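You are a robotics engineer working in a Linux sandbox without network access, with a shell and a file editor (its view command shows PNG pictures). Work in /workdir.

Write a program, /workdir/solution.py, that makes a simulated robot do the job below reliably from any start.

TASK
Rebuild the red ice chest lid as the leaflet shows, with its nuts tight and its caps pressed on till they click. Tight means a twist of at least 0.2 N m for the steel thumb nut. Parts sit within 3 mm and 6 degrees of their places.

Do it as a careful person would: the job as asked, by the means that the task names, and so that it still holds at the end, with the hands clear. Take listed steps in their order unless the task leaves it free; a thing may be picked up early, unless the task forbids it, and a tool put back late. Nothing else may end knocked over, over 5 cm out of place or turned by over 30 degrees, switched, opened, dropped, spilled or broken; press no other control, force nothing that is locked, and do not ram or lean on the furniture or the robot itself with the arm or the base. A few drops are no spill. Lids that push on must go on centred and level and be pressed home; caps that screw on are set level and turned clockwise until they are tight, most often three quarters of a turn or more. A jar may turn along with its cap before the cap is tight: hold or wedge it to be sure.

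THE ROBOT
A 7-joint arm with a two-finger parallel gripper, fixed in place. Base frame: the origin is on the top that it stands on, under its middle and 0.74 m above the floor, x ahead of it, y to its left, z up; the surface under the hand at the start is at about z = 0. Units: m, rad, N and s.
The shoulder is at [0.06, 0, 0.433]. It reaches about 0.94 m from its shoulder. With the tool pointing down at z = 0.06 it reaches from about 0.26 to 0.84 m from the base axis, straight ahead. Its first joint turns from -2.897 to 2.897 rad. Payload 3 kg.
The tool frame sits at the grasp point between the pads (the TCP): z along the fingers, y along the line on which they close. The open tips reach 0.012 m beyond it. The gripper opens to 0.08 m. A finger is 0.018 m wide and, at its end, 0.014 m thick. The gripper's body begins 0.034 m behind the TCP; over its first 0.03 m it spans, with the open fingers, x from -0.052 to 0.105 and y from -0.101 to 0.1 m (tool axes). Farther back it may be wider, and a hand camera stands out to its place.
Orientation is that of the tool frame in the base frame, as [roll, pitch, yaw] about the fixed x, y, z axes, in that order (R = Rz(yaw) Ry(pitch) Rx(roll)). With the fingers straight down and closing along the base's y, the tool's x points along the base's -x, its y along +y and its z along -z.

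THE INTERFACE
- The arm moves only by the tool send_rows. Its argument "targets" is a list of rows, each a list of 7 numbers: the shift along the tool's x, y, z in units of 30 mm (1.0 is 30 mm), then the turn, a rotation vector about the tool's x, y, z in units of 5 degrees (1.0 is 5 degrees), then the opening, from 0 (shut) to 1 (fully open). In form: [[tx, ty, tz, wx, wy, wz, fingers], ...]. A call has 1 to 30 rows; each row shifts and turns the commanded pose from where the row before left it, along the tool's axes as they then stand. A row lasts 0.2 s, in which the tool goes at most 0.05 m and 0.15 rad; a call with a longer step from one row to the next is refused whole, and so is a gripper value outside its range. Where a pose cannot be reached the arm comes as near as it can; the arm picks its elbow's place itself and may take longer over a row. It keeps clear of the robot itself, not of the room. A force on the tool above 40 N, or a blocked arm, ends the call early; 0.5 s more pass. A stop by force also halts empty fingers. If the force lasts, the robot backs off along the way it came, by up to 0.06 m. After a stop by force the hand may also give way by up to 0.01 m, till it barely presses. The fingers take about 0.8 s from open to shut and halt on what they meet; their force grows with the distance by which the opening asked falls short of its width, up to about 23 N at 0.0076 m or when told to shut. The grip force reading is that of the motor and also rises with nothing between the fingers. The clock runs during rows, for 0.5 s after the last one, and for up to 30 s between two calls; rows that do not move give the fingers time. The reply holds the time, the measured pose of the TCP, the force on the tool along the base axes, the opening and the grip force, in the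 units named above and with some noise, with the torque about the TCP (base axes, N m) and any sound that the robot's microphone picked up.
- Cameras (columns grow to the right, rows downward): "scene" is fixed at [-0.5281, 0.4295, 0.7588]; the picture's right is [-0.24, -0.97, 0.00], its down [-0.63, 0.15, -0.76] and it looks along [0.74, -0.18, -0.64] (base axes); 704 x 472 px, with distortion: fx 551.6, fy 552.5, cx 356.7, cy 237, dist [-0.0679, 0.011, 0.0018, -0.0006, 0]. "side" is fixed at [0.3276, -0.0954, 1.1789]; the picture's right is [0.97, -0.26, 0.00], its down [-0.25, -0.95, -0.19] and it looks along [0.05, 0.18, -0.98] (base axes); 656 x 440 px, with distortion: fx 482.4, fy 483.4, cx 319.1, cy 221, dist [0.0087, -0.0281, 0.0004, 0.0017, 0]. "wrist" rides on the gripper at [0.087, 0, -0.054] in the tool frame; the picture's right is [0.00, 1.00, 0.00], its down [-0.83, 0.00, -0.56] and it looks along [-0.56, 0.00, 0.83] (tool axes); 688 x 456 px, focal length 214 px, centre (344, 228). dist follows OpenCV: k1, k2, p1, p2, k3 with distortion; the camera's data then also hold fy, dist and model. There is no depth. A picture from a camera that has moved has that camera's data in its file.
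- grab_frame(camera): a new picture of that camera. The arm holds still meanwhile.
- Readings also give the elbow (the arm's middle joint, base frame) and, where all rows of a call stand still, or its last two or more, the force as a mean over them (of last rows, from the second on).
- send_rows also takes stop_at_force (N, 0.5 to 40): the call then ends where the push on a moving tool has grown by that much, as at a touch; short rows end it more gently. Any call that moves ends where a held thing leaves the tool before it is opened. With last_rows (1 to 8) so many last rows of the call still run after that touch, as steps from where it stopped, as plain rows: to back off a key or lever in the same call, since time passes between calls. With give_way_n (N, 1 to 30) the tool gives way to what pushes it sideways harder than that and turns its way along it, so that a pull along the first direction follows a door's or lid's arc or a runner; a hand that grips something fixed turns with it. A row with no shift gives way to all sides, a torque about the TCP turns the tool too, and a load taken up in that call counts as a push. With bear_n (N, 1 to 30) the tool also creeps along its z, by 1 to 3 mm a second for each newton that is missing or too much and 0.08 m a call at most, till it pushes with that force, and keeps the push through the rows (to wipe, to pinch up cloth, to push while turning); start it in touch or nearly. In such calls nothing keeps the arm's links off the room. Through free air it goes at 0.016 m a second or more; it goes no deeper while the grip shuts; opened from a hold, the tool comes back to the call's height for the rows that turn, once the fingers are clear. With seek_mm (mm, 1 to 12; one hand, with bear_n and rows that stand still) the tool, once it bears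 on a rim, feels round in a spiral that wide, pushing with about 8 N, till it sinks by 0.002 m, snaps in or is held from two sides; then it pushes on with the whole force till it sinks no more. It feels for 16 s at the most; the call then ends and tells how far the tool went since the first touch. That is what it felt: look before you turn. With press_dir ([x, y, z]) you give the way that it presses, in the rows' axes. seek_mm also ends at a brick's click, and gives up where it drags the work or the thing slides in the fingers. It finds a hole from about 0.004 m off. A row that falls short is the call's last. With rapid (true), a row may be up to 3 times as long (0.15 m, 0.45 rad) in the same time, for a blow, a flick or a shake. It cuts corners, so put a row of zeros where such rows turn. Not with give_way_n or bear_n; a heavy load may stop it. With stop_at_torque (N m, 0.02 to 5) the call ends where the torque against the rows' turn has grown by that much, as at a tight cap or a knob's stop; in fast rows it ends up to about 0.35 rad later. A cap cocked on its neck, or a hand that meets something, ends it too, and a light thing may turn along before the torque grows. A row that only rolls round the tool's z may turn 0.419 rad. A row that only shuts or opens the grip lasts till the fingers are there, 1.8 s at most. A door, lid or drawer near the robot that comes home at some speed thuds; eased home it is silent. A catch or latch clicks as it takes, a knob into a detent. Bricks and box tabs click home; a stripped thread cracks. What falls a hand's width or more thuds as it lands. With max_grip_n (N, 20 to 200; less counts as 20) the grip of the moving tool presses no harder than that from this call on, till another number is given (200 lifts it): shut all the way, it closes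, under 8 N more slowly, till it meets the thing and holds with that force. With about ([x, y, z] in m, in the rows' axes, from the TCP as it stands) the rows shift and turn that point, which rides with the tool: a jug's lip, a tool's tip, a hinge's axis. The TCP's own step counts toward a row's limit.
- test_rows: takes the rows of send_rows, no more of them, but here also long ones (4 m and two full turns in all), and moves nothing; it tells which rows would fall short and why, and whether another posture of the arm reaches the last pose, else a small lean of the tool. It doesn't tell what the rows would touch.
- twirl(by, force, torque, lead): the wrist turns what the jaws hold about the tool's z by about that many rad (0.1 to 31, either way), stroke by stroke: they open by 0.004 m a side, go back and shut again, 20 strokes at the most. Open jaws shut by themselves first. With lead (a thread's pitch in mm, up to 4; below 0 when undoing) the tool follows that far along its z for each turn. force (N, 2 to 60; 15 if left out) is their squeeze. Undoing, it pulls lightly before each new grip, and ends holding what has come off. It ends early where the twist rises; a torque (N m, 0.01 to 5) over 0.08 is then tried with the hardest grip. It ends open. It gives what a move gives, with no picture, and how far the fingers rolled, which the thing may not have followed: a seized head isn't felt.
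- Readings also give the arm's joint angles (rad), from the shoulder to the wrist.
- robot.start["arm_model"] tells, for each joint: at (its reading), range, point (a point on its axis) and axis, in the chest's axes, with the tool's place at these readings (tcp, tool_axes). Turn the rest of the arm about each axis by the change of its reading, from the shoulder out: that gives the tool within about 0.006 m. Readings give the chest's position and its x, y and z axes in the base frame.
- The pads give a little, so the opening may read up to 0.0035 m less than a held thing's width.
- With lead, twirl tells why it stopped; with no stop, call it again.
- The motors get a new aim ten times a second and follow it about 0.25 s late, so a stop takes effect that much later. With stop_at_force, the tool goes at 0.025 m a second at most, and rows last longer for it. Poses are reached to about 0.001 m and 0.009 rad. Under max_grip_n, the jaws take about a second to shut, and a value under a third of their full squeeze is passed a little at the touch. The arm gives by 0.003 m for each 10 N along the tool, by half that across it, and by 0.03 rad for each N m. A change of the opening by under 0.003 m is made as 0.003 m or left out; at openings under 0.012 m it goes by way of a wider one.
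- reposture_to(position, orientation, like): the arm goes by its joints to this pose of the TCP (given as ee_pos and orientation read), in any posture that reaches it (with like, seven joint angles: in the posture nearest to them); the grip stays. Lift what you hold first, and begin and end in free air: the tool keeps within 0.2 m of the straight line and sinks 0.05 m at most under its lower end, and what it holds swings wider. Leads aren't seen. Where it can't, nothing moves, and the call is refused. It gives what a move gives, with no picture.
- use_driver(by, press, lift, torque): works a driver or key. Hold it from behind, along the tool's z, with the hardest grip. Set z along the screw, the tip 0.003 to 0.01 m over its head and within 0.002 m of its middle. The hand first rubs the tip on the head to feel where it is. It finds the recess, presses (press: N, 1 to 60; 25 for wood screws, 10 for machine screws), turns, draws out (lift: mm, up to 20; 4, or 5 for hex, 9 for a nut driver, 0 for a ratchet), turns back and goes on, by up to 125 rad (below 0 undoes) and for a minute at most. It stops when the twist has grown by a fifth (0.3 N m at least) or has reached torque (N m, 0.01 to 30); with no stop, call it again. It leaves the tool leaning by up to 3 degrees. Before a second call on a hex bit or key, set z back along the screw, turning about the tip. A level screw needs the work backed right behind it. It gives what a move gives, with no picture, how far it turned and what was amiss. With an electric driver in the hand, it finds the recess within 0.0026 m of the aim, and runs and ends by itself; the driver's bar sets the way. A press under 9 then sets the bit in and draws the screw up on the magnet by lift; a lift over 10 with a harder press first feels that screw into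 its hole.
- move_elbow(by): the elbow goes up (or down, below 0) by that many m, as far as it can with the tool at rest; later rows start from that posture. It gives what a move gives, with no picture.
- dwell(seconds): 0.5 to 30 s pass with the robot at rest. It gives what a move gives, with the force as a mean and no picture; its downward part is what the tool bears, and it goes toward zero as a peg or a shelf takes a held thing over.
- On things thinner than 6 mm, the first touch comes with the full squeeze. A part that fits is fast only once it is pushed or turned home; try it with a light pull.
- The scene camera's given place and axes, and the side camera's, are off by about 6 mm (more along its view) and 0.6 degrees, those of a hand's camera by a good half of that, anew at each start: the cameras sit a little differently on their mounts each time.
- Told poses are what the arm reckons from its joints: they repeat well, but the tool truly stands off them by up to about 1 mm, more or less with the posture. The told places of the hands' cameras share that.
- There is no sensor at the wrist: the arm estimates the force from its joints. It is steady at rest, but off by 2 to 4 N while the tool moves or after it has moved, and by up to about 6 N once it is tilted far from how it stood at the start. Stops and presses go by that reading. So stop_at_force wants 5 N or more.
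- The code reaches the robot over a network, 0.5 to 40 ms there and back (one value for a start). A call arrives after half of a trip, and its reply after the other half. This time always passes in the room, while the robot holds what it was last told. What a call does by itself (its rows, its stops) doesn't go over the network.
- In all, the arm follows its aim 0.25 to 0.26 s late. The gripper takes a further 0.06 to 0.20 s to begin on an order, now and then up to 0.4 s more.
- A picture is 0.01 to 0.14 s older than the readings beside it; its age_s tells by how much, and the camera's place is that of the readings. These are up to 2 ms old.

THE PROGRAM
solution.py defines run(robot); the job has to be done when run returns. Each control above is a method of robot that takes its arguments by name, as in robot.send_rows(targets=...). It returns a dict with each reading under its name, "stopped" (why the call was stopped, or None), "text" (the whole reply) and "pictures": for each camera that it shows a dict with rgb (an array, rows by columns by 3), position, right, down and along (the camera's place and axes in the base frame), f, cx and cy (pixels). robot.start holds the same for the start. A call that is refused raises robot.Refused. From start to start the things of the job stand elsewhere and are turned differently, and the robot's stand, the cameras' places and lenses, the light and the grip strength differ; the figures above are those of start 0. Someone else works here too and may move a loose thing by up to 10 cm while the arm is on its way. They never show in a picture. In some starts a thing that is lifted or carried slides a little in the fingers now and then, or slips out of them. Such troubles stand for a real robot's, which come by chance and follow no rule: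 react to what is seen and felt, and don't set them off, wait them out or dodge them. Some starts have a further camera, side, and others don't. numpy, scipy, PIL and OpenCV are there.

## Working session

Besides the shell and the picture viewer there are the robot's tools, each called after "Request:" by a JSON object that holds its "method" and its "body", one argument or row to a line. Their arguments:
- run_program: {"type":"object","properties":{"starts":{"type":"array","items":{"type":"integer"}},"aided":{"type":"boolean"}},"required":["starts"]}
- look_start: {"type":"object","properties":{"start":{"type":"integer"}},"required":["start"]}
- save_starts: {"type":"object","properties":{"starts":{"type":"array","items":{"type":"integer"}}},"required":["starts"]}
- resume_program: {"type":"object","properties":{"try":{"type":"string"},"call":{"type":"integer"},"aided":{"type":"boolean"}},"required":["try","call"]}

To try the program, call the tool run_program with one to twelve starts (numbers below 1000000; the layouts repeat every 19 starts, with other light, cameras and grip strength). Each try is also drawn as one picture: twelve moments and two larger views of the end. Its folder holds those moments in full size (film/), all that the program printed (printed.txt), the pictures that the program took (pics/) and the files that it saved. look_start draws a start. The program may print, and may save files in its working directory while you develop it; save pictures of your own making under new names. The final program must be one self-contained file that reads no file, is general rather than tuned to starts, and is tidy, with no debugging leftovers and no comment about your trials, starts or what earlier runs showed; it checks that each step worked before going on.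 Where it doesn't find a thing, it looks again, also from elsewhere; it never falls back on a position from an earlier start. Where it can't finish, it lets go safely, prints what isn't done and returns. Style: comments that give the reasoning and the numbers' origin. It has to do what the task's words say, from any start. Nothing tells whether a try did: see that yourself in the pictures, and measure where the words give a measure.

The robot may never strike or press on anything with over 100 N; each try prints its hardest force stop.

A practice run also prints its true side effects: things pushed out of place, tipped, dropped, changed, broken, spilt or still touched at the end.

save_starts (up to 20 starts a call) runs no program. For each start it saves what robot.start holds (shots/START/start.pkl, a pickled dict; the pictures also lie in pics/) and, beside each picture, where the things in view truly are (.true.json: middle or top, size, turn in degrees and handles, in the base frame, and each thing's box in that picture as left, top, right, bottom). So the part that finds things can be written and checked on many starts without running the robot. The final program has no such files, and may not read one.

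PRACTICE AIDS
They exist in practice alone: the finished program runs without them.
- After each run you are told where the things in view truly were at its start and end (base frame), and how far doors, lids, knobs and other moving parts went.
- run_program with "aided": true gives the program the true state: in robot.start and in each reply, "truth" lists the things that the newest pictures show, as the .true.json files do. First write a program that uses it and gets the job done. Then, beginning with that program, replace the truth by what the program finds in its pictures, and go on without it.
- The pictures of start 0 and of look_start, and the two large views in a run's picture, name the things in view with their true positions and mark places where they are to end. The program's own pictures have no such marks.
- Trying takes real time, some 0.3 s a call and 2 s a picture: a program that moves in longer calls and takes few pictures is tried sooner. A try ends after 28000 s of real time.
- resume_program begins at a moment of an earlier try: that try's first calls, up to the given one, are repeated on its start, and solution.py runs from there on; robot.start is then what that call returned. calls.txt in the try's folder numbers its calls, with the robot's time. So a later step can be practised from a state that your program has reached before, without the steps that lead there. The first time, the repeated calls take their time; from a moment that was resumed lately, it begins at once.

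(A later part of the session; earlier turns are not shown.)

```bash
cd /workdir/dev/src; cat 50_bench.py
```

```text
# ---------------------------------------------------------------------------
# What stands where, and the looks that find it out.
# ---------------------------------------------------------------------------

LEAFLET_LEAN = turn(x=60 * DEG)
LEAFLET_SIZE = (0.214, 0.306)  # half its width, and its length up the slope
LEAFLET_BEHIND = 0.236         # its foot stands about this far behind the nest's middle
NEIGHBOUR = -0.39              # another job fills the table to the left of this


class Bench:
    """The state of the workplace. Its frame is the nest's, with y pointing away from the robot."""

    CELL = 5 * MM
    LINE = np.arange(-0.9, 0.9, CELL)   # the cells' places along either axis

    def __init__(self):
        self.frame = None
        self.nest = None       # the shell's pose between its cleats
        self.shell = None
        self.leaflet = None    # the middle of its lower edge
        self.wood = None       # the cells that have been seen as bare table
        self.bounds = None     # how far the table has been seen to reach: right, near, far
        self.loose = []        # parts on the table
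        self.mounted = []      # parts on the shell, with poses in the shell's frame
        self.held = None       # the part in the hand, with its pose in the tool frame
        self.strays = []       # parts that have fallen, in the poses in which they were last known
        self.phantoms = []     # what looked like a part from afar, but not from close by
        self.reserved = []     # boxes round places that are to stay free

    def discard(self, part):
        """Strike a part off the list. One that lay awry was real, and has to be looked for again."""
        self.loose.remove(part)
        (self.strays if part.awry else self.phantoms).append(part)

    def settle(self, shell, views, paleness):
        """Begin the bench anew from the shell's pose."""
        self.nest = self.shell = self.frame = shell
        if carry(inverse(shell), [(*AXIS, 0)])[0, 1] > 0:
            self.frame = shell @ turn(z=np.pi)
        self.wood = None
        self.see_table(views, paleness)

    def wood_in(self, view, paleness):
        """The cells that a view shows as wood, which is much redder than the pale things."""
        x, y = np.meshgrid(self.LINE, self.LINE)
        pixels = view.project(carry(self.frame, np.stack([x, y, 0 * x], -1)))
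        wood = sample(view.redness * view.clear, pixels) > paleness + 0.28
        return binary_erosion(wood, iterations=1 + int(view.doubt / self.CELL))

    def see_table(self, views, paleness):
        """Extend the table's known bounds by the rows and columns that hold 10 cm of wood."""
        self.wood = np.any([self.wood_in(view, paleness) for view in views]
                           + [self.wood] * (self.wood is not None), 0)
        self.bounds = []
        for axis, side in ((0, 1), (1, -1), (1, 1)):
            lacking = (self.wood.sum(axis) * self.CELL < 0.1) & (side * self.LINE > 0.3)
            self.bounds.append(side * np.abs(self.LINE[lacking]).min(initial=0.9))

    def is_table(self, points):
        """For each set of points, whether all are over the table and most have been seen bare."""
        local = carry(inverse(self.frame), points)[..., :2]
        bare = sample(self.wood.astype(np.float32), (local - self.LINE[0]) / self.CELL)
        return (bare.mean(-1) > 0.6) & (local.min(-2) > (NEIGHBOUR, self.bounds[1] + 0.01)).all(-1)

    def furniture(self):
        """What the arm keeps off besides the job: walls, leaflets and the neighbouring job.

        Walls stand 1 cm beyond where the table ends, behind and to the right. Until the leaflet
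        has been seen it may be 8 cm along and 3 cm across from its place behind the nest.
        """
        right, _, far = self.bounds
        behind, (half, length) = self.frame @ shift(y=LEAFLET_BEHIND), LEAFLET_SIZE
        stand, along, across = (behind, 0.08, 0.03) if self.leaflet is None else (self.leaflet, 0, 0)
        return [Box((-half - along, 0, -0.2), (half + along, length, across), stand @ LEAFLET_LEAN, 8 * MM),
                Box((-0.8, 0, -0.2), (-0.29, length, 0.015), behind @ LEAFLET_LEAN),
                Box((-1.2, -0.15, 0), (NEIGHBOUR - 0.01, 0.3, 0.045), self.frame),
                Box((-1.2, -0.15, 0), (NEIGHBOUR - 0.07, 0.3, 0.2), self.frame),
                Box((-2, far, 0), (2, 2, 2), self.frame),
                Box((right, -2, 0), (2, 2, 2), self.frame)]

    def cleats(self):
        """The four strips of the nest, 12 mm high."""
        ends = [((-45, 99, 0), (45, 114, 12)), ((149, -38, 0), (164, 38, 12))]
        return [Box(np.array(low) * MM, np.array(high) * MM, self.nest @ turn(z=yaw))
                for (low, high), yaw in product(ends, (0, np.pi))]

    def shell_boxes(self):
        """The shell's body, its studs and posts, and what is mounted on it."""
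        boxes = [Box(SHELL_SIZE * (-1, -1, 0), SHELL_SIZE, self.shell)]
        boxes += [Box((*xy, DECK), (*xy, STUD_TOP - 3 * MM), self.shell, 3 * MM) for xy in (*STUDS, *POSTS)]
        return boxes + self.mounted_boxes(self.shell)

    def mounted_boxes(self, shell, pad=0.0):
        return [box for part in self.mounted for box in part.within(shell).boxes(pad)]

    def obstacles(self, *but):
        """All that stands in the hand's way, but for what it holds and the parts named."""
        if self.shell is None:
            return []
        lifted = any(part and part.kind in WHOLE for part in (self.held, *but))
        loose = [part.box(2 * MM) for part in self.loose if part not in but]
        return self.furniture() + self.cleats() + ([] if lifted else self.shell_boxes()) + loose

    def shell_edges(self, view, pose):
        """The deck's rim and the rims of its empty pockets, as far as they show."""
        rows = np.concatenate([RIM] + POCKET_RIMS)
        return rows[view.shows(carry(pose, rows[:, 0]), STAND + self.mounted_boxes(pose, 2 * MM))]

    def shell_in(self, view, near):
        """The shell's pose as one close view shows it round a point, or None.

        It includes the play of the arm's joints in that posture, so it suits the next move only.
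        """
        fit = EdgeFit([view], self.shell_edges, self.shell, (2.5 * MM, 2.5 * MM, 0.5 * MM, 0, 0, 1 * DEG),
                      bright=True, pivot=shift(*near))
        note("shell", round(fit.support, 2), fit.count, fit.change * fit.spread / MM, fit.doubt / MM)
        return shift(z=-fit.pose[2, 3]) @ fit.pose if fit.support > 0.7 and fit.count > 15 else None

    def find_leaflet(self, views, paleness):
        """Place the leaflet where its lower and right edges best part the white sheet from the wood."""
        half, slope = LEAFLET_SIZE[0], LEAFLET_LEAN[:3, 1]
        pairs = [((x, 0, 0) + gap * slope, (x, -gap, 0))
                 for x, gap in lattice(np.linspace(-half, half, 16), (3 * MM, 8 * MM))]
        pairs += [((half - gap, 0, 0) + up * slope, (half + gap, 0, 0) + up * slope)
                  for up, gap in lattice(np.arange(2, 26, 4) * MM, (3 * MM, 8 * MM, 14 * MM))]
        poses = np.array([self.frame @ level(*place) for place in lattice(
            np.arange(-0.09, 0.09, 4 * MM), np.arange(0.2, 0.27, 3 * MM), np.arange(-5, 6) * DEG)])
        points, scores = carry(poses, np.reshape(pairs, (-1, 3))), 0.0
        for view in [view for view in views if apart(view.pose, self.frame @ shift(y=LEAFLET_BEHIND)) < 0.6]:
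            pixels = view.project(points)
            wood = sample(np.clip((view.redness - paleness - 0.12) / 0.16, 0, 1).astype(np.float32), pixels)
            seen = sample(view.clear, pixels)
            scores += ((wood[:, 1::2] - wood[:, ::2]) * seen[:, 1::2] * seen[:, ::2]).sum(1)
        self.leaflet = poses[np.argmax(scores)]

    def plan(self, views, deck_colour, place=None, reach=2.0):
        """The table as the views show it, within `reach` of a place."""
        right, near, far = self.bounds
        middle = (inverse(self.frame) @ (self.frame if place is None else place))[:2, 3]
        low, high = np.maximum((NEIGHBOUR, near), middle - reach), np.minimum((right, far), middle + reach)
        shell = self.shell_boxes()[:1] + self.mounted_boxes(self.shell)
        plan = Plan(views, self.frame, low, np.maximum(high, low + 0.01), deck_colour, STAND + self.furniture() + shell)
        for box in self.cleats() + shell + [part.box(3 * MM) for part in self.loose if part.awry]:
            plan.exclude(box)
        return plan

    def relist(self, plan, covered):
        """Take the flat parts from a plan, as far as it is meant to have `covered` them."""
        parts = list(filter(covered, plan.parts()))
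        for part, phantom in product(parts, self.phantoms):
            if apart(part.pose, phantom.pose) < 8 * MM:
                part.merit /= 2
        self.loose = [part for part in self.loose if part.awry or not covered(part)] + parts
        note("listed", [(p.kind, p.pose[:2, 3].round(3).tolist(), round(float(p.merit), 2)) for p in parts])


class Eyes:
    """Aims the hand camera and keeps the bench up to date."""

    def __init__(self, arm, bench):
        self.arm, self.bench = arm, bench
        self.lens = Camera(arm.robot.start["pictures"]["wrist"])   # in the tool frame
        self.lens.pose = inverse(arm.pose) @ self.lens.pose
        self.mount = np.eye(4)
        self.deck_colour = np.array([125.0, 110.0, 90.0])   # beige; measured once the shell is found
        self.portraits = []    # the last views of the lid in good order

    @property
    def paleness(self):
        return np.log(self.deck_colour[0] / self.deck_colour[1])

    def snap(self):
        picture = self.arm.robot.grab_frame(camera="wrist")["pictures"]["wrist"]
        screens = self.bench.held.within(self.arm.pose).boxes(3 * MM) if self.bench.held else []
        view = View(picture, self.mount, past_hand(self.lens, self.arm.opening), 0.0, screens)
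        view.tool, view.posture = self.arm.aim, self.arm.joints
        return view

    def aims(self, target, distances, tilts=(0, 20, -20, 40), rows=(130, 210)):
        """Tool poses that show the target in the picture's middle column, from all sides."""
        poses = []
        for distance, tilt, row, yaw in product(distances, tilts, rows, np.arange(0, 360, 30)):
            ray = self.lens.pose[:3, :3] @ unit(np.array([0, (row - self.lens.centre[1]) / self.lens.focal[1], 1]))
            poses.append(shift(*target) @ turn(z=yaw * DEG) @ DOWN @ turn(y=tilt * DEG)
                         @ shift(*-(self.lens.eye + distance * ray)))
        return np.array(poses)

    def sharpness(self, poses, points):
        """For each tool pose and each point on a level face, the pixels to a millimetre; 0 if unseen."""
        clear = cv2.erode(past_hand(self.lens, self.arm.opening), np.ones((25, 25), np.uint8), borderValue=0)
        local = carry(np.linalg.inv(poses), points)
        seen = sample(clear, self.lens.project(local)) > 0
        eyes = carry(poses, [self.lens.eye])[:, 0]
        for box in STAND + (self.bench.furniture() if self.bench.shell is not None else []):
            seen &= ~box.hides(eyes[:, None], points)
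        distance = np.linalg.norm(points - eyes[:, None], axis=-1)
        steep = np.maximum(eyes[:, None, 2] - points[:, 2], 0) / distance
        return seen * self.lens.focal[0] * MM / distance * np.sqrt(steep)

    def look(self, poses, worth):
        """Take a picture from the worthiest of the poses that the arm can take with 12 mm to spare."""
        boxes = [Box(-box.half, box.half, box.frame, box.pad + 0.012) for box in self.bench.obstacles()]
        usable = (worth > 0) & (self.arm.hand_gap(poses, self.arm.opening, boxes, self.arm.load) > 6 * MM)
        order = [i for i in np.argsort(-worth) if usable[i]]
        for first in range(0, min(len(order), 320), 16):
            batch = order[first:first + 16]
            postures, costs = self.arm.postures(poses[batch][:, None], self.arm.opening, boxes, self.arm.load)
            gain = worth[batch] / worth[order[0]] - 0.15 * costs
            for k in [k for k in np.argsort(-gain) if np.isfinite(costs[k])][:3]:
                try:
                    self.arm.travel(poses[batch[k]], postures[k])
                except Trouble:
                    if self.arm.dropped:
                        raise
                    continue
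                return self.snap()
        return None

    def look_anew(self, target, points, distance, before):
        """A picture of the points round a target, from another side than the views `before`."""
        poses = self.aims(target, (distance, distance + 0.04))
        worth = np.minimum(self.sharpness(poses, points), 1.2).mean(1)
        for view in before:
            turned = wrap(np.array([heading(pose) for pose in poses]) - heading(view.tool))
            worth *= np.clip(np.abs(turned), 0.1, 1.3)
        return self.look(poses, worth)

    def look_round(self, target, points, distances):
        """Pictures of the points round a target, each from another side."""
        views = []
        for distance in distances:
            views += filter(None, [self.look_anew(target, points, distance, views)])
        return views

    # -- the shell --

    def find_shell(self):
        """Find the shell and give close views of it. Where the first pictures mislead, add some from high above."""
        pictures = self.arm.robot.start["pictures"]
        views = [View(picture, clear=past_hand(self.lens, WIDE) if camera == "wrist" else None)
                 for camera, picture in pictures.items()]
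        inward = np.append(AXIS + unit(self.arm.pose[:2, 3] - AXIS) * 0.33, 0.38)
        for again in range(3):
            for guess in shell_guesses(views)[:1 + again]:
                if close := self.study_shell(guess, views):
                    return close
            for yaw in np.arange(again * 45, 360, 90) * DEG:
                poses = np.array([shift(*inward) @ turn(z=yaw + more) @ DOWN for more in (0, 0.3, -0.3)])
                views += filter(None, [self.look(poses, np.ones(3))])
        raise Trouble("the lid shell was not found")

    def study_shell(self, guess, views):
        """Look at the shell from five sides, which also calibrates the camera's mount."""
        bench, matches, close, taken = self.bench, [], [], []
        bench.settle(guess, views, self.paleness)
        rims = np.concatenate([RIM] + POCKET_RIMS)[::4, 0]
        for distance in (0.26, 0.17, 0.15, 0.17, 0.15):
            view = self.look_anew((*bench.shell[:2, 3], DECK), carry(bench.shell, rims), distance, taken)
            if view is None:
                continue
            taken.append(view)
            # Before the first calibration the camera's distance is uncertain too: try three.
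            starts = [(0, (8 * MM, 8 * MM, 4 * MM, 0.005, 0.005, 2 * DEG))] if matches else [
                (z, (0.025, 0.025, 4 * MM, 0.005, 0.005, 5 * DEG)) for z in (-7 * MM, 0, 7 * MM)]
            fit = max((EdgeFit([view], bench.shell_edges, shift(z=z) @ bench.shell, spread, bright=True)
                       for z, spread in starts), key=lambda fit: fit.support)
            note("study", round(fit.support, 2), fit.count)
            if fit.support < 0.7 or fit.count < 60:
                views.append(view)
                if not matches:
                    return []
                continue
            matches += fit.matches
            close.append(view)
            self.mount, bench.shell = calibrate(matches, self.mount, bench.shell)
            for view in close:
                view.pose = view.told @ self.mount
            bench.settle(bench.shell, views + close, self.paleness)
        if len(close) < 3:
            return []
        bench.nest = bench.shell = self.hinge_side_out(close)
        ribs = carry(bench.shell, lattice((-0.059, 0, 0.059), np.linspace(-0.06, 0.06, 7), (DECK,)))
        self.deck_colour = np.median([colour for view in close for colour in
                                      sample(view.rgb, view.project(ribs)[None])[0][view.shows(ribs, STAND)]], axis=0)
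        return close

    def hinge_side_out(self, views):
        """Turn the shell's frame half round if its studs and pins stand where plain deck should be."""
        patch = lattice(np.arange(-5, 6) * MM, np.arange(-5, 6) * MM, (DECK,))
        marks = [(x + pin, y, 0) for (x, y), pin in product(STUDS, (-18 * MM, 0, 18 * MM))]
        roughness = []
        for pose in (self.bench.shell, self.bench.shell @ turn(z=np.pi)):
            patches = [(view, carry(pose, patch + mark)) for view, mark in product(views, marks)]
            greens = [sample(view.rgb, view.project(points)[None])[0, :, 1] for view, points in patches
                      if view.shows(points, STAND).all()]
            roughness.append(np.median([green.std() / green.mean() for green in greens] or [0]))
        return self.bench.shell @ turn(z=np.pi * (roughness[1] > roughness[0]))

    def follow_shell(self):
        """Measure the shell anew from two sides: work on it shifts it, and so may other people."""
        bench, views = self.bench, []
        for distances, doubts in (((0.17, 0.22), (4 * MM, 20 * MM)), ((0.28, 0.28), (20 * MM,))):
            views += self.look_round((*bench.shell[:2, 3], DECK), carry(bench.shell, RIM[::4, 0]), distances)
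            guesses = [bench.shell] if len(doubts) > 1 else [
                guess @ turn(z=np.pi * (guess[:, 0] @ bench.shell[:, 0] < 0)) for guess in shell_guesses(views)[:3]]
            for guess, doubt in product(guesses, doubts):
                fit = EdgeFit(views, bench.shell_edges, guess, (doubt, doubt, 0, 0, 0, doubt / 0.15), bright=True)
                note("follow", round(fit.support, 2), fit.count, (inverse(bench.shell) @ fit.pose)[:2, 3] / MM, heading(inverse(bench.shell) @ fit.pose) / DEG)
                # The long sides alone give 0.6; but between its cleats the shell cannot have slid along them.
                if fit.support > (0.55 if differ(fit.pose, bench.nest) < 3 * MM else 0.7) and fit.count > 60:
                    bench.shell = fit.pose
                    return views
        raise Trouble("the shell was not found again")

    # -- the table --

    def table_points(self, cell):
        """Points of the table, between the neighbouring job and the walls, that the arm might reach."""
        right, near, far = self.bench.bounds
        points = carry(self.bench.frame, lattice(np.arange(-0.36, right - 0.02, cell),
                                                 np.arange(near + 0.02, far - 0.02, cell), (0.01,)))
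        taken = np.any([box.distance(points) < 0 for box in STAND + self.bench.furniture() + self.bench.shell_boxes()], 0)
        return points[~taken & (np.linalg.norm(points[:, :2] - AXIS, axis=1) < 0.95)]

    def cover(self, views, enough=0.5):
        """Add pictures until they show all of the table with `enough` pixels to a millimetre."""
        points = self.table_points(0.04)
        poses = np.concatenate([self.aims(target, (0.3,), (0, -20, 30), (170,))[k % 2::2]
                                for k, target in enumerate(self.table_points(0.12))])
        poses = poses[self.arm.hand_gap(poses, self.arm.opening, self.bench.obstacles()) > 0.02]
        covers, wanted = self.sharpness(poses, points) > enough, np.ones(len(points), bool)
        while len(views) < 24:
            for view in views:
                wanted &= self.sharpness(view.tool[None], points)[0] < 0.95 * enough
            worth = (covers & wanted).sum(1).astype(float)
            view = self.look(poses, worth * (worth >= 2))
            if view is None:
                break
            views.append(view)
            self.bench.see_table([view], self.paleness)

    def survey(self, views):
        """List all loose parts. Once the leaflet is placed, more of the table is known to be open."""
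        if self.bench.leaflet is None:
            corner = carry(self.bench.frame, lattice(np.arange(0.12, 0.31, 0.03), (0.16, 0.19), (0,)))
            views += self.look_round(corner.mean(0), corner, (0.24, 0.24))
            self.bench.find_leaflet(views, self.paleness)
            note("leaflet", (inverse(self.bench.frame) @ self.bench.leaflet)[:2, 3] / MM)
        self.cover(views)
        self.bench.relist(self.bench.plan(views, self.deck_colour), lambda part: True)

    def look_about(self, place, radius):
        """A plan of the table round a place; it runs on by half a liner's length."""
        points = self.table_points(0.02)
        points = points[np.argsort(np.linalg.norm(points[:, :2] - place[:2, 3], axis=1))[:int(np.pi * (radius / 0.02) ** 2)]]
        views = self.look_round((*place[:2, 3], 0), points, (0.22, 0.22, 0.18))
        return self.bench.plan(views, self.deck_colour, place, radius + 0.16)

    def search(self, place, radius=0.13):
        """List anew the parts round a place; by default as far as someone may have moved one."""
        self.bench.relist(self.look_about(place, radius), lambda part: apart(part.pose, place) < radius)

    # -- parts that have fallen --

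    def spots_on_lid(self, kind):
        """Where the lid looks otherwise than in its last portraits, the likeliest spot first."""
        size, found = SHAPES[kind].radius, []
        spots = carry(self.bench.shell, lattice(np.arange(-0.18, 0.18, 3 * MM), np.arange(-0.13, 0.13, 3 * MM),
                                                (0.025, 0.037, 0.05)))
        for before in self.portraits:
            self.arm.travel(before.tool, before.posture)
            after = self.snap()
            clear, pixels = (before.clear * after.clear).astype(np.float32), after.project(spots)[None]
            change = cv2.GaussianBlur(changes(before, after) * clear, (0, 0), 0.6 * size * after.focal[0] / 0.2)
            found.append(np.where(sample(clear, pixels) > 0.99, sample(change, pixels), np.nan)[0])
        # A change counts as far as both views show it, and half where only one can.
        score = np.nan_to_num(np.fmin.reduce(found) / (1 + np.isnan(found).sum(0))) if found else np.zeros(1)
        for _ in range(3):
            note("change", spots[score.argmax()], round(float(score.max()), 2))
            if score.max() < 0.08:
                break
            spot = spots[score.argmax()]
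            yield spot
            score[np.linalg.norm(spots - spot, axis=1) < size + 0.015] = 0

    def spots_on_table(self, kind, plan):
        for part in self.bench.loose:
            if part.merit > 0.55:
                plan.exclude(part.box(3 * MM))
        return plan.likely_spots(kind)

    def spots_for(self, stray):
        """Where a part that has gone astray may lie. The pictures are taken only as they are needed."""
        over_lid = self.bench.shell_boxes()[0].distance(stray.middle * (1, 1, 0)) < stray.shape.radius
        if over_lid:
            yield from self.spots_on_lid(stray.kind)
        yield from self.spots_on_table(stray.kind, self.look_about(stray.pose, 0.13))
        if not over_lid:
            yield from self.spots_on_lid(stray.kind)
        views = []
        self.cover(views)
        yield from self.spots_on_table(stray.kind, self.bench.plan(views, self.deck_colour))

    def study(self, kind, spot):
        """The part that best explains three close views of a spot, however it lies; its merit tells how well."""
        bench, size = self.bench, SHAPES[kind].radius
        views = self.look_round(spot, spot + np.c_[circle(size, sides=8), np.zeros(8)], (0.11 + 0.7 * size,) * 3)
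        if len(views) < 2:
            return Part(kind, shift(*spot))
        doubt, boxes = max(10 * MM, size / 4), bench.shell_boxes()
        guesses = list(ways_to_lie(kind, spot, doubt, [TABLE] + bench.cleats() + boxes))
        for seat in STEPS if PERIOD[kind] else ():
            if seat.kind == kind and seat not in bench.mounted and seat.within(bench.shell).box().distance(spot) < 0.02:
                guesses += ways_to_sit(seat.within(bench.shell))
        part = fit_stray(views, kind, guesses, doubt, boxes, self.deck_colour)
        part.pose = by_its_bore(views, part)
        note("studied", kind, part.middle / MM, round(part.merit, 2), "tilt", np.arccos(part.pose[2, 2].clip(-1, 1)) / DEG)
        feet = carry(part.pose, part.shape.corners)[part.shape.corners[:, 2] < 1 * MM, 2]
        if np.abs(feet).max() < 4 * MM:
            part.pose = fit_part(views, Part(kind, level(*part.pose[:2, 3], heading(part.pose))), 3 * MM, boxes).pose
        return part

    def hunt(self, stray):
        """Find a part that has fallen, and list it in place of whatever it was taken for.

        True poses have merits of 0.5 to 0.8, false ones up to 0.46. A doubtful find has to outdo two more spots.
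        """
        bench, finds = self.bench, []
        known = [part.within(bench.shell) for part in bench.mounted] + [part for part in bench.loose if part.merit > 0.55]
        for spot in self.spots_for(stray):
            part = self.study(stray.kind, spot)
            part.merit *= all(np.linalg.norm(part.middle - other.middle) > 8 * MM for other in known)
            if finds or part.merit > 0.42:
                finds.append(part)
            if part.merit > 0.52 or len(finds) > 2:
                break
        if finds:
            part = Part(stray.kind, max(finds, key=lambda part: part.merit).pose, 1.0)
            bench.loose = [other for other in bench.loose
                           if other.merit > 0.55 or part.box(5 * MM).distance(other.middle) > 0] + [part]

    def round_up(self):
        """Look for everything that has gone astray."""
        while self.bench.strays:
            self.arm.set_fingers(WIDE)
            self.hunt(self.bench.strays[0])
            self.bench.strays.pop(0)
```

```bash
cd /workdir/dev/src; sed -n 1,300p 60_hands.py
```

```text
# ---------------------------------------------------------------------------
# Picking parts up and setting them down.
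# ---------------------------------------------------------------------------

def in_hand(part_pose, tool, grip):
    """The part's pose in the tool frame once the pads have centred it and lie flat on it."""
    pose = inverse(tool) @ part_pose
    middle, axis = carry(pose, [grip.middle])[0], pose[:3, :3] @ grip.axis
    swing = np.cross(axis, (0, np.sign(axis[1]), 0))
    swing = unit(swing) * np.arcsin(np.linalg.norm(swing))
    return shift(middle[0], 0, middle[2]) @ turn(*swing) @ shift(*-middle) @ pose


def attitude(yaw, tilt=0, roll=0):
    """The hand with its camera toward `yaw`, leaning back by `tilt` and sideways by `roll` (degrees)."""
    return turn(z=yaw * DEG) @ DOWN @ turn(y=tilt * DEG) @ turn(x=roll * DEG)


class Grip:
    """A way to take a part. It is given in mm and degrees, in the part's frame if that lies flat.

    The pads close at (x, y) on two faces `width` apart, the camera toward `yaw`, the lowest
    fingertip `tips` above the underside. For tight places the hand may lean back (`tilt`) or
    sideways (`roll`), or stand turned (`skew`) or off the middle (`aside`): closing then draws
    the light part into line. The price is 0 for the best grip, and under 1 for upright ones.
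    For a part that lies awry the figures refer to another `frame`. With that, or with a roll,
    the grip is rough: it holds the part too vaguely for mounting, and serves to lay it down anew.
    """

    def __init__(self, x, y, tips, yaw, width, price, tilt=0, roll=0, skew=0, aside=0, frame=None):
        self.rough, frame = frame is not None or roll != 0, np.eye(4) if frame is None else frame
        self.width = width * MM
        self.span = (width + 2 * abs(aside) + 30 * abs(np.sin(skew * DEG)) + 14 * abs(np.sin(roll * DEG))) * MM
        frame = frame @ shift(x * MM, y * MM, tips * MM + TIP * np.cos(tilt * DEG) + FINGER * abs(np.sin(tilt * DEG)))
        self.middle, self.axis = frame[:3, 3], (frame @ turn(z=yaw * DEG))[:3, 1]
        self.pose = frame @ attitude(yaw + skew, tilt, roll) @ shift(y=aside * MM)
        self.price = price + bool(tilt) + abs(tilt) / 40 + bool(skew or aside) + abs(skew) / 15 + abs(aside) / 16

    @property
    def held(self):
        return in_hand(np.eye(4), self.pose, self)


@cache
def grips_for(kind):
    tilts, across, along = (0, 15, -15, 30, 43), (90, -90), (0, 180)
    if "foam" in kind:
        # 12 mm of the block between the pads, which is as much as will stand proud of the deck.
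        ys = (0, -20, 20) if kind == "long foam" else (0, -10, 10)
        grips = [Grip(0, y, 17, yaw, 41, abs(y) / 60, tilt) for y, yaw, tilt in product(ys, across, tilts)]
        grips += [Grip(0, y, 17, yaw, 41, abs(y) / 60, tilt, aside=aside)
                  for y, yaw, tilt, aside in product(ys, across, (0, 20), (-8, 8, -16, 16))]
        # In the lane between shell and leaflet, the hand's broad side has to lean away from the leaflet.
        grips += [Grip(0, y, tips, yaw, 41, 4 + abs(y) / 60 + roll / 20, roll=side * roll, aside=side * aside)
                  for y, tips, yaw, side, roll, aside in
                  product(np.multiply(ys, 1.4), (14, 18), across, (-1, 1), (10, 15, 20), (0, 7, 14))]
        if kind == "short foam":
            grips += [Grip(0, 0, 17, yaw, 64, 0.6, tilt) for yaw, tilt in product(along, tilts)]
        return grips
    if kind in ("hinge", "latch"):
        # By the ends of the row of holes, so that a push on the stud cannot tip the plate.
        if kind == "hinge":
            holds = [(0, 1, 90, 50, 0), (0, 9, 90, 50, 0.7), (0, 3.5, 0, 33, 1.5), (-18, 9, 0, 44, 1.5), (18, 9, 0, 44, 1.5)]
        else:
            holds = [(0, -1, 90, 52, 0), (0, -9, 90, 52, 0.7), (0, -11, 0, 48, 1.5)]
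        return [Grip(x, y, 1.5, yaw + half, width, price, tilt, skew=skew)
                for (x, y, yaw, width, price), half, tilt, skew in product(holds, along, tilts, (0, -20, 20))]
    if kind == "liner":
        return [Grip(x, 0, 16.5, yaw, 17.4, abs(x) / 30, tilt) for x, yaw, tilt in product((0, -15, 15), along, tilts)]
    if kind == "shell":   # by the rib between the middle pockets, 2 mm off their floors
        return [Grip(0, y, 10, yaw, 16, abs(y) / 20, tilt) for y, yaw, tilt in product((0, -10, 10), across, tilts)]
    if kind == "lid":     # by the liner's handle, across it or end to end
        return [Grip(0, 0, 42, yaw, width, price, tilt) for yaws, width, price in ((along, 17.4, 0), (across, 70, 0.5))
                for yaw, tilt in product(yaws, tilts)]
    # At 9 mm the fingertips stay above the latch's hook beside a nut, and the liner's back beside a cap.
    # Under the stand's plate the hand has to lean far back, and only the fingers' ends get there.
    width, yaws = 24 if kind == "nut" else 17.5, range(0, 360, 15)
    return ([Grip(0, 0, 9, yaw, width, 0, tilt) for yaw, tilt in product(yaws, tilts)]
            + [Grip(0, 0, 9, yaw, width, 1, tilt, aside=aside) for yaw, tilt, aside in product(yaws, (0, 30), (-20, 20))]
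            + [Grip(-short * np.cos(yaw * DEG), -short * np.sin(yaw * DEG), 6.5, yaw, width, short / 10, tilt)
               for yaw, tilt, short in product(range(0, 360, 5), (43, 49, 55), (4, 7))])


def rough_grips(part):
    """The grips for a part that lies awry: on each pair of faces whose normal is about level."""
    x, y, z = np.eye(3)
    rim = [(np.cos(angle), np.sin(angle), 0) for angle in np.arange(0, 180, 15) * DEG]
    foam = [((0, along, 15), axis, width) for along in (0, -15, 15, -25, 25) for axis, width in ((x, 41), (z, 30))]
    holds = {"long foam": foam, "short foam": foam + [((0, 0, 15), y, 64)],
             "hinge": [((0, along, 4), x, 50) for along in (3, -6, 13)] + [((0, 3.5, 4), y, 33), ((0, 0, 4), z, 8)],
             "latch": [((0, along, 4), x, 52) for along in (-5, -16, 6)] + [((0, -11, 7), y, 48), ((0, -5, 4), z, 8)],
             "liner": [((along, 0, 26), y, 17.4) for along in (0, -15, 15)],
             "nut": [((0, 0, 13), axis, 24) for axis in rim] + [((0, 0, 9), z, 18)],
             "cap": [((0, 0, 8.5), axis, 17.5) for axis in rim] + [((0, 0, 8.5), z, 17)]}[part.kind]
    grips = []
    for middle, axis, width in holds:
        east, north, up = part.pose[:3, :3] @ axis
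        if abs(up) < (0.7 if PERIOD[part.kind] else 0.3):
            frame = level(*carry(part.pose, [np.array(middle) * MM])[0, :2], np.arctan2(-east, north),
                          carry(part.pose, [np.array(middle) * MM])[0, 2]) @ turn(x=np.arcsin(up))
            grips += [Grip(0, 0, -deep, yaw, width, (12 - deep) / 6 + 3 * abs(up) - bool(tilt), tilt, frame=inverse(part.pose) @ frame)
                      for deep, yaw, tilt in product((12, 9, 6, 3, 0, -5)[:5 + ("foam" in part.kind)], (0, 180),
                                                     (0, 15, -15, -27, 30, 43))]
    return grips


def releases(kind, grip):
    """Poses over a level spot in which a part in a rough grip may be let go, with prices; the best first.

    The hand leans as far as the table allows, to bring the part upright or at least nearer to it.
    """
    hand, held, options = hand_spheres(grip.width + 6 * MM), grip.held, []
    for tilt, roll in product(range(-40, 66, 5), range(-50, 51, 10)):
        tool = attitude(0, tilt, roll)
        pose = turn(z=-heading(tool @ held)) @ tool @ held
        foot = carry(pose, SHAPES[kind].corners)[:, 2].min()
        fall = max(0, foot + 3 * MM - (carry(tool, hand[:, :3])[:, 2] - hand[:, 3]).min())
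        lean = np.arccos(min(1, abs(pose[2, 2]) if "foam" in kind else max(-1, pose[2, 2])))
        price = lean / (8 * DEG) + fall / (4 * MM) + (abs(tilt) + abs(roll)) / 40
        options.append((price, shift(-pose[0, 3], -pose[1, 3], fall - foot) @ pose))
    return sorted(options, key=lambda option: option[0])


def touches_at(spots):
    """Poses in which the shut fingers stand on one of the spots, the first being the best; and their prices."""
    leans = [(0, 0), (20, 0), (-15, 0), (35, 0), *product((0, 15), (-32, -26, -15, 15, 26, 32))]
    poses, prices = [], []
    for (rank, spot), yaw, (tilt, roll) in product(enumerate(spots), range(0, 360, 10), leans):
        hand = attitude(yaw, tilt, roll)
        lowest = np.array([-FINGER * np.sign(hand[2, 0].round(3)), -14 * MM * np.sign(hand[2, 1].round(3)), TIP])
        poses.append(shift(*spot) @ hand @ shift(*-lowest))
        prices.append(rank / 10 + (abs(tilt) + abs(roll)) / 30)
    return np.array(poses), np.array(prices)


# Where the fingertips can stand on a part to drag it (mm).
TOPS = {"long foam": [(0, 0, 30.5), (0, -25, 30.5), (0, 25, 30.5)], "short foam": [(0, 0, 30.5)],
        "hinge": [(0, 4, 8), (0, -7, 8), (-17, 0, 8), (17, 0, 8), (-18, 22, 12), (18, 22, 12)],
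        "latch": [(0, -5, 8), (0, 7, 8), (-18, -14, 8), (18, -14, 8)],
        "liner": [(0, 0, 31), (-80, 0, 14.6), (80, 0, 14.6)]}


@dataclass(eq=False)
class Reach:
    """How to get at a part: the way leads along the fingers to the grip."""
    part: Part
    grip: Grip
    opening: float
    way: Way
    lift: Way = None   # the way by which the part could have come down


class Hands:
    """Takes and leaves parts."""

    HOVER = 0.075   # this far back from a grip, the part is in the middle of the hand's picture
    LIFT = 0.05     # carried this high, a part clears everything on the table or on the shell
    TOUCH = 6       # N; the force reading wanders by up to 4 N while the arm moves
    REGRIP = 8.0    # the price of a grip that has to be changed before the part can be mounted

    def __init__(self, arm, bench, eyes):
        self.arm, self.bench, self.eyes = arm, bench, eyes
        self.grip = None
        self.origin = None    # where the held part was taken from
        self.way_out = []     # tool poses that lead from the work back to free air
        self.depth = 0        # how many parts are waiting for others to be moved
        self.doubted = None   # the pose of the part that last seemed to have moved under the hand

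    def hold(self, part):
        self.bench.held = part
        self.arm.load = NOTHING if part is None else part.spheres

    def shut(self, kind):
        """Hard parts get the full grip, foam no more than it takes to hold it safely."""
        self.arm.set_fingers(0, max_grip_n=22 if "foam" in kind else 200)

    def feels(self, kind, grip):
        """Whether the shut fingers have the part. Foam gives by about 17 mm, the pads by up to 3.5 mm."""
        give = 30 * MM if "foam" in kind else 5 * MM
        return grip.width - give < self.arm.opening < grip.width + 3 * MM

    def carefully(self, stopped=None):
        """Check a move that was made with a part in the hand."""
        kind = self.bench.held.kind
        if self.arm.dropped or not self.feels(kind, self.grip):
            raise Trouble(f"the {kind} slipped out of the fingers")
        if stopped:
            raise Trouble(f"a move with the {kind} was stopped: {stopped}")

    def back_out(self):
        """Go back to free air, from as far as the tool has got on its way in; gives the reason if that fails."""
        poses, self.way_out, here = self.way_out, [], self.arm.aim
        legs = [k for k, (a, b) in enumerate(zip(poses, poses[1:]), 1)
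                if differ(a, here) + differ(here, b) < differ(a, b) + 2 * MM]
        return self.arm.move(*poses[max(legs, default=0):], step=0.02) if poses else None

    # -- picking --

    def reaches(self, part, grips, boxes):
        """The free ways to those grips, with 7 mm beside each pad or, at a price, 3 mm."""
        own = part.boxes(-0.5 * MM) if PERIOD[part.kind] else []
        for span, (room, penalty) in product({grip.span for grip in grips}, ((14 * MM, 0), (6 * MM, 0.5))):
            some, opening = [grip for grip in grips if grip.span == span], min(WIDE, span + room)
            ways = np.array([[part.pose @ grip.pose @ shift(z=-back) for back in (self.HOVER, 0.03, 0)] for grip in some])
            postures, costs = self.arm.postures(ways, opening, boxes + own)
            # The robot itself stays 9 to 16 mm off its stand, and refuses rows that lead closer.
            for gap, others, rate in ((8 * MM, boxes, 100), (16 * MM, [], 200)):
                costs += rate * np.maximum(0, gap - self.arm.hand_gap(ways[:, -1], opening, others, table=False))
            costs += penalty
            for grip, poses, posture, cost in zip(some, ways, postures, costs):
                if np.isfinite(cost):
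                    yield Reach(part, grip, opening, Way(cost + grip.price, poses, posture))

    def lifting(self, held, tool, grip, boxes):
        """The way by which a part, gripped at this tool pose, could have come down."""
        return self.arm.way_in([tool], grip.width, boxes, held.spheres, self.LIFT)

    def plan_pick(self, part, onward=lambda grip: 0.0, ignoring=()):
        """The cheapest Reach for a part, or None. `onward` gives the cost of going on from a grip."""
        boxes, grips = self.bench.obstacles(part, *ignoring), rough_grips(part) if part.awry else grips_for(part.kind)
        best, enough = None, np.inf   # reaches that cost more than `enough` will hardly be better in all
        for price in sorted({int(grip.price) for grip in grips}):
            if price > enough:
                break
            found = self.reaches(part, [grip for grip in grips if int(grip.price) == price], boxes)
            for reach in sorted(found, key=lambda reach: reach.way.cost):
                if reach.way.cost > enough:
                    break
                there = reach.way.cost
                further = releases(part.kind, reach.grip)[0][0] if reach.grip.rough else onward(reach.grip)
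                reach.way.cost += further
                if best is None or reach.way.cost < best.way.cost:
                    reach.lift = self.lifting(Part(part.kind, reach.grip.held), reach.way.poses[-1], reach.grip, boxes)
                if reach.lift:
                    best, enough = reach, there + (further if further >= self.REGRIP or reach.grip.rough else further / 2)
        return best

    def plan_any(self, parts, onward=lambda grip: 0.0):
        """The cheapest Reach for one of the parts; or None, after moving something so that there may be one."""
        if reaches := [reach for part in parts if (reach := self.plan_pick(part, onward))]:
            return min(reaches, key=lambda reach: reach.way.cost)
        if not (any(self.make_way(part, onward) for part in parts) or any(map(self.drag, parts))):
            self.bench.phantoms += [part for part in parts if part.merit < 1]
            raise Blocked(f"no {parts[0].kind} can be reached", parts[0].pose)
        return None

    def inspect(self, part, view):
        """Measure a part in a close view; the first time, try the kinds it may have been taken for."""
        if part.kind in WHOLE:
            pose = self.bench.shell_in(view, part.pose[:3, 3])
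            if pose is None:
                self.eyes.follow_shell()
                raise Trouble("the shell had moved")
            part.pose = pose
            return
        guesses = [part]
        if part.merit < 1:
            middle = part.box().frame
            for kind in next(rivals for rivals in RIVALS if part.kind in rivals):
                centre = Part(kind, np.eye(4)).box().frame[:3, 3]
                guesses += [Part(kind, middle @ turn(z=yaw) @ shift(-centre[0], -centre[1], -middle[2, 3]))
                            for yaw in ((0, np.pi) if PERIOD[kind] > np.pi else (0,)) if yaw or kind != part.kind]
        fits = [fit_part([view], guess, (4 if part.awry else 8) * MM, self.bench.shell_boxes()) for guess in guesses]
        best = np.argmax([fit.support + 0.06 * (guess is part) for fit, guess in zip(fits, guesses)])
        note("inspect", [(g.kind, round(f.support, 2), f.count) for g, f in zip(guesses, fits)], (fits[best].pose[:3, 3] - part.pose[:3, 3]) / MM)
        if fits[best].support < (0.3 if part.awry else 0.45) or fits[best].count < 15:
            self.bench.discard(part)
            raise Missing(f"the {part.kind} is not where it was seen", part.pose)
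        part.kind, part.pose, part.merit = guesses[best].kind, fits[best].pose, 1.0
        part.pose = by_its_bore([view], part)

    def has_moved(self, part):
        """A last look before closing: an oblong part may have slid along the pads unfelt."""
        if not PERIOD[part.kind] or part.kind in WHOLE or part.awry or (
                self.doubted is not None and differ(self.doubted, part.pose) < 3 * MM):
            return False
        fit = fit_part([self.eyes.snap()], part, 8 * MM)
        note("last look", round(fit.support, 2), fit.count, (fit.pose[:3, 3] - part.pose[:3, 3]) / MM)
        self.doubted = part.pose if fit.support < 0.3 or apart(fit.pose, part.pose) > 3 * MM else None
        return self.doubted is not None

    def draw_in(self, reach):
        """Draw a part into line with the pads and measure it anew, as that shifts it along them by 2 to 4 mm."""
        arm, part = self.arm, reach.part
        self.shut(part.kind)
        drawn = arm.pose @ in_hand(part.pose, arm.pose, reach.grip)
        arm.set_fingers(reach.opening)
        fit = fit_part([self.eyes.snap()], Part(part.kind, level(*drawn[:2, 3], heading(drawn))), 5 * MM)
        note("drawn in", round(fit.support, 2), fit.count, (inverse(drawn) @ fit.pose)[:3, 3] / MM)
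        if fit.support > 0.5 and fit.count > 15:
            part.pose = fit.pose

    def missed(self, part, message):
        """The Trouble after a grip that failed; it may well have upset a part that lay awry."""
        if part.awry:
            self.bench.discard(part)
        return Missing(message, part.pose)

    def pick(self, reach):
        """Look once more from above a part, take it and lift it. Gives False if it has to be planned anew."""
```

```bash
cd /workdir/dev/src; sed -n 300,545p 60_hands.py
```

```text
        """Look once more from above a part, take it and lift it. Gives False if it has to be planned anew."""
        arm, part, grip = self.arm, reach.part, reach.grip
        kind, upward, hover, boxes = part.kind, part.pose[:3, 2], reach.way.poses[0], self.bench.obstacles(part)
        arm.set_fingers(reach.opening)
        arm.travel(hover, reach.way.posture)
        self.inspect(part, self.eyes.snap())
        goal = part.pose @ grip.pose
        if not PERIOD[kind]:
            goal[:3, :3] = hover[:3, :3]
        if (part.kind != kind or part.pose[:3, 2] @ upward < 0 or differ(goal, reach.way.poses[-1]) > 0.03
                or arm.hand_gap(goal[None], reach.opening, boxes)[0] < -1.5 * MM):
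            return False
        self.way_out = [goal @ shift(z=-self.HOVER)]
        stopped = arm.move(goal @ shift(z=-0.035))
        for force in (self.TOUCH, 1.5 * self.TOUCH) * (not stopped):   # the first stop may be a false one
            if arm.move(goal, stop_at_force=force) in (None, OUT_OF_REACH) or arm.told("passed its limit"):
                break
        barred = arm.told(OUT_OF_REACH)
        short = np.linalg.norm(arm.pose[:3, 3] - goal[:3, 3]) > (5 * MM if barred else 2.5 * MM)
        if short:
            arm.vain.append(goal)
        if short and not barred:
            raise self.missed(part, f"the fingers did not get down to the {kind}")
        if short or self.has_moved(part):
            self.back_out()
            return False
        if grip.span > grip.width and not grip.rough:
            self.draw_in(reach)
        self.shut(kind)
        gripped = arm.pose
        if not self.feels(kind, grip):
            width = arm.opening
            arm.set_fingers(reach.opening)
            raise self.missed(part, f"the fingers closed to {width / MM:.0f} mm on the {kind}")
        if part.awry and arm.move(shift(z=15 * MM) @ arm.aim, step=0.004, stop_at_force=9) and not arm.dropped:
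            arm.set_fingers(reach.opening)
            raise self.missed(part, f"the {kind} is stuck")
        self.bench.loose = [other for other in self.bench.loose if other is not part]
        self.grip, self.origin = grip, part.pose
        self.hold(Part(kind, in_hand(part.pose, gripped, grip), 1.0))
        if way := self.lifting(self.bench.held, arm.aim, grip, boxes):
            self.way_out = list(way.poses[-2::-1])
        self.carefully(self.back_out())
        return True

    def take(self, plan):
        """Pick what `plan()` gives; plan anew if it gives nothing yet, or if a close look changes the plan."""
        for _ in range(20):
            if (reach := plan()) and self.pick(reach):
                return
        raise Trouble("no part could be taken")

    # -- setting down --

    def plan_place(self, places, held, grip, prices=0.0):
        """The cheapest Way that sets the held part down in one of the poses, or None."""
        opening = min(WIDE, grip.width + 6 * MM)
        ends, hand = np.array(places) @ inverse(held.pose), hand_spheres(opening)
        # A hand that leans far back has little room above the table, and may have gripped a little low.
        ends[:, 2, 3] += np.maximum(0, 1 * MM - clearance([TABLE], carry(ends, hand[:, :3]), hand[:, 3]))
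        return self.arm.way_in(ends, opening, self.bench.obstacles(held), held.spheres, self.LIFT, prices)

    def bring(self, way):
        """Carry the held part along a way until it is over the end."""
        self.arm.travel(way.poses[0], way.posture)
        self.way_out = list(way.poses[-2::-1])
        self.carefully(self.arm.move(*way.poses[1:-1], step=0.02, stop_at_force=15))

    def let_go(self):
        """Ease off first, or the fingertips would be pressed onto whatever bears the part."""
        self.arm.move(shift(z=1.2 * MM) @ self.arm.aim)
        self.arm.set_fingers(self.grip.width + 6 * MM)
        self.hold(None)

    def set_down(self, way, part):
        """Carry the held part along a Way and lower it till it touches; it should then lie as `part` says."""
        arm, goal = self.arm, way.poses[-1]
        self.bring(way)
        self.carefully(arm.move(shift(z=min(15 * MM, arm.aim[2, 3] - goal[2, 3])) @ goal))
        # The first stop may be a false one. The heavy shell sags in the grip, and so touches early.
        for _ in range(2):
            if arm.pose[2, 3] > goal[2, 3] + (8 if part.kind in WHOLE and arm.reading["stopped"] else 2) * MM:
                arm.move(shift(z=-1 * MM) @ goal, step=0.003, stop_at_force=self.TOUCH)
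                self.carefully()
        self.let_go()
        # A level leg would take the part along: leave straight upward wherever the stand allows.
        upward = [shift(z=z) @ arm.aim for z in np.linspace(self.LIFT, 0.01, 5)]
        if np.isfinite(arm.postures([upward], arm.opening, self.bench.furniture())[1][0]):
            self.way_out = upward[:1]
        if self.grip.rough:
            self.bench.strays.append(part)
        elif part.kind in WHOLE:
            self.bench.shell = part.pose
        else:
            self.bench.loose.append(part)
        self.back_out()
        self.eyes.round_up()

    def free_places(self, kind, yaws, boxes, margin):
        """Poses in which a part would lie on bare table, `margin` off the boxes."""
        body = SHAPES[kind].spheres
        body = body[body[:, 2] < 6 * MM]
        places = np.array([level(*spot[:2], heading(self.bench.frame) + yaw)
                           for spot, yaw in product(self.eyes.table_points(0.03), yaws)])
        places = places[self.bench.is_table(carry(places, body[:, :3]))]
        return places[clearance(boxes + STAND, carry(places, body[:, :3]), body[:, 3]) > margin]

    def awkwardness(self, part, spots):
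        """How hard the part would be to take at each spot: for walls, neighbours and the arm's reach."""
        cramped = np.min([box.distance(spots + (0, 0, 0.08)) for box in self.bench.furniture() + STAND], 0)
        crowded = np.min([box.distance(spots) for box in self.bench.obstacles(part)], 0) - part.shape.radius
        stretch = np.abs(np.linalg.norm(spots[:, :2] - AXIS, axis=1) - 0.48)
        return 10 * (np.maximum(0, 0.125 - cramped) + np.maximum(0, 0.03 - crowded) + np.maximum(0, stretch - 0.18))

    def put_aside(self, onward=lambda grip: 0.0):
        """Set the held part down on a free spot near by, from which it can be taken in a good grip."""
        arm, bench, held, rough = self.arm, self.bench, self.bench.held, self.grip.rough
        yaws = np.arange(0, 360, 30) * DEG
        places = self.free_places(held.kind, yaws if PERIOD[held.kind] else (0,), bench.obstacles() + bench.reserved,
                                  0.024 if rough else 0.015)
        spots = places[:, :3, 3]
        price = np.linalg.norm(spots[:, :2] - arm.pose[:2, 3], axis=1) + self.awkwardness(held, spots)
        # Each spot is tried in all its free turns; the place that the part came from comes last.
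        choices = [places[(spots == spot).all(1)] for spot in dict.fromkeys(map(tuple, spots[np.argsort(price)]))][:12]
        if not PERIOD[held.kind]:
            choices = [[choice[0] @ turn(z=yaw) for yaw in yaws] for choice in choices]
        rests = [pose for _, pose in releases(held.kind, self.grip)[:24:3]] if rough else [np.eye(4)]
        for rest, choice in product(rests, choices):
            if way := self.plan_place(choice @ rest, held, self.grip):
                part = Part(held.kind, choice[way.choice], 1.0)
                if (reach := self.plan_pick(part, onward)) and reach.way.cost < self.REGRIP:
                    return self.set_down(way, part)
        if way := self.plan_place([self.origin], held, self.grip):
            return self.set_down(way, Part(held.kind, self.origin, 1.0))
        raise Trouble(f"there is no free spot for the {held.kind}")

    def clear(self, in_way, areas=()):
        """Move all parts that are `in_way` to places outside the areas; gives whether any was moved."""
        kept, moved = self.bench.reserved, False
        self.bench.reserved, self.depth = kept + list(areas), self.depth + 1
        try:
            for _ in range(30):
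                if not (parts := list(filter(in_way, self.bench.loose))):
                    break
                reach, moved = self.plan_any(parts), True
                if reach and self.pick(reach):
                    self.put_aside()
        except Blocked as trouble:
            note(trouble)
        finally:
            self.bench.reserved, self.depth = kept, self.depth - 1
        return moved

    def make_way(self, part, onward):
        """Move the parts that block the hand's way to a part, or the lift after it; gives whether any was moved."""
        near = [other for other in self.bench.loose if other is not part and apart(other.pose, part.pose) < 0.4]
        if self.depth > 2 or not (reach := self.plan_pick(part, onward, near)):
            return False
        reach = self.plan_pick(part, onward, [other for other in near if self.plan_pick(other)]) or reach
        body = Part(part.kind, reach.grip.held)
        down, up = (np.concatenate([np.linspace(a, b, 8) for a, b in zip(way.poses, way.poses[1:])])
                    for way in (reach.way, reach.lift))

        def blocks(other):
            boxes = [other.box(3 * MM)]
            return other is not part and apart(other.pose, part.pose) > 5 * MM and min(
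                clearance(boxes, carry(poses, shape[:, :3]), shape[:, 3]).min() - margin for poses, shape, margin in (
                    (down, hand_spheres(reach.opening), 0), (up, hand_spheres(reach.grip.width + 6 * MM), 0),
                    (up[:-7], body.spheres, 0), (up[:1], body.spheres, 6 * MM))) < 0

        return self.clear(blocks, [body.within(pose).box(0.06) for pose in reach.lift.poses])

    def stands(self, spots, boxes):
        """The dozen best pairs of poses that bring the shut fingers down on one of the spots."""
        touches, prices = touches_at(spots)
        gaps = self.arm.hand_gap(touches, 0, boxes, table=False)
        prices = prices + 100 * np.maximum(0, 8 * MM - gaps)
        order = [k for k in np.argsort(prices) if gaps[k] > 0][:200]
        ways = np.array([[touch @ shift(z=-self.HOVER), touch] for touch in touches[order]]).reshape(-1, 2, 4, 4)
        costs = self.arm.postures(ways, 0, boxes)[1] + prices[order]
        return ways[[k for k in np.argsort(costs)[:12] if np.isfinite(costs[k])]]

    def strokes(self, part, moves, boxes):
        """Ways to set the shut fingers to a part, each with a stroke and the move that this should make.

        Hard parts follow fingertips that stand on them. Foam clings to the table as it does to the
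        tips, and follows only part of the way: it is better pushed from behind.
        """
        soft = "foam" in part.kind
        for move in moves if soft else ():
            line = part.pose[:3, 3] + (0, 0, 6 * MM) - np.arange(0, 0.09, 1 * MM)[:, None] * unit(move)
            yield self.stands(line[part.box().distance(line) > 12 * MM][:15:7], boxes + [part.box()]), move, move
        ways = self.stands(carry(part.pose, np.array(TOPS[part.kind]) * MM), boxes)
        for move in moves:
            yield ways, move * (1 + soft), move

    def plan_drag(self, part):
        """The Way by which the shut fingers slide a part to where it can be taken, or toward there; or None."""
        boxes, body = self.bench.obstacles(part), part.spheres
        moves = np.array([(far * np.cos(angle), far * np.sin(angle), 0)
                          for far, angle in product((0.03, 0.06, 0.09), np.arange(0, 360, 15) * DEG)])
        # On its way the part must come no closer to anything than it is now, or than 5 mm.
        swept = body[:, :3] + np.linspace(0, moves, 9, axis=1)[:, :, None]
        gaps = clearance(boxes + STAND, swept, body[:, 3])
        moves = moves[(gaps.min(1) > min(gaps[0, 0], 5 * MM) - 0.5 * MM) & self.bench.is_table(swept[:, -1])]
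        price = self.awkwardness(part, part.pose[:3, 3] + moves) + np.linalg.norm(moves, axis=1)
        fallback, now = None, self.awkwardness(part, part.pose[None, :3, 3])
        for ways, stroke, move in self.strokes(part, moves[np.argsort(price)[:20]], boxes):
            paths = np.array([[hover, touch, shift(*stroke / 2) @ touch, shift(*stroke) @ touch, shift(*stroke) @ hover]
                              for hover, touch in ways]).reshape(-1, 5, 4, 4)
            postures, costs = self.arm.postures(paths, 0, boxes)
            if np.isfinite(costs).any():
                best = np.argmin(costs + np.arange(len(costs)) / 10)
                way = Way(costs[best], paths[best], postures[best])
                if self.plan_pick(Part(part.kind, shift(*move) @ part.pose), ignoring=[part]):
                    return way
                if fallback is None and self.awkwardness(part, part.pose[None, :3, 3] + move) < now:
                    fallback = way
        return fallback

    def drag(self, part):
        """Slide a flat part that cannot be gripped where it lies; gives whether there was a way to.

        The fingertips go 2 mm lower than their spot, which on top of a part presses with about 5 N.
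        """
        arm, before = self.arm, part.pose
        way = self.plan_drag(part) if part.kind in TOPS and not part.awry else None
        if way is None:
            return False
        arm.set_fingers(0)
        arm.travel(way.poses[0], way.posture)
        self.inspect(part, self.eyes.snap())
        if differ(part.pose, before) > 0.02:
            return True
        hover, touch, middle, end, _ = shift(*part.pose[:3, 3] - before[:3, 3]) @ way.poses
        self.way_out, above = [hover], shift(z=4 * MM) @ touch
        if arm.move(above @ shift(z=-0.03)) or arm.move(above, stop_at_force=8):
            arm.vain.append(touch)
            raise Missing(f"the fingers did not get down to the {part.kind}", part.pose)
        arm.move(shift(z=-2 * MM) @ touch, step=0.002)
        arm.move(shift(z=-2 * MM) @ end, step=0.005, stop_at_force=15)
        self.way_out = [shift(*(0, 0, 6 * MM) + 3 * MM * unit((touch - end)[:3, 3])) @ arm.aim, arm.aim @ shift(z=-self.HOVER)]
        self.back_out()
        arm.set_fingers(WIDE)
        self.eyes.search(shift(*(middle - touch)[:3, 3]) @ part.pose, 0.09)
        return True
```

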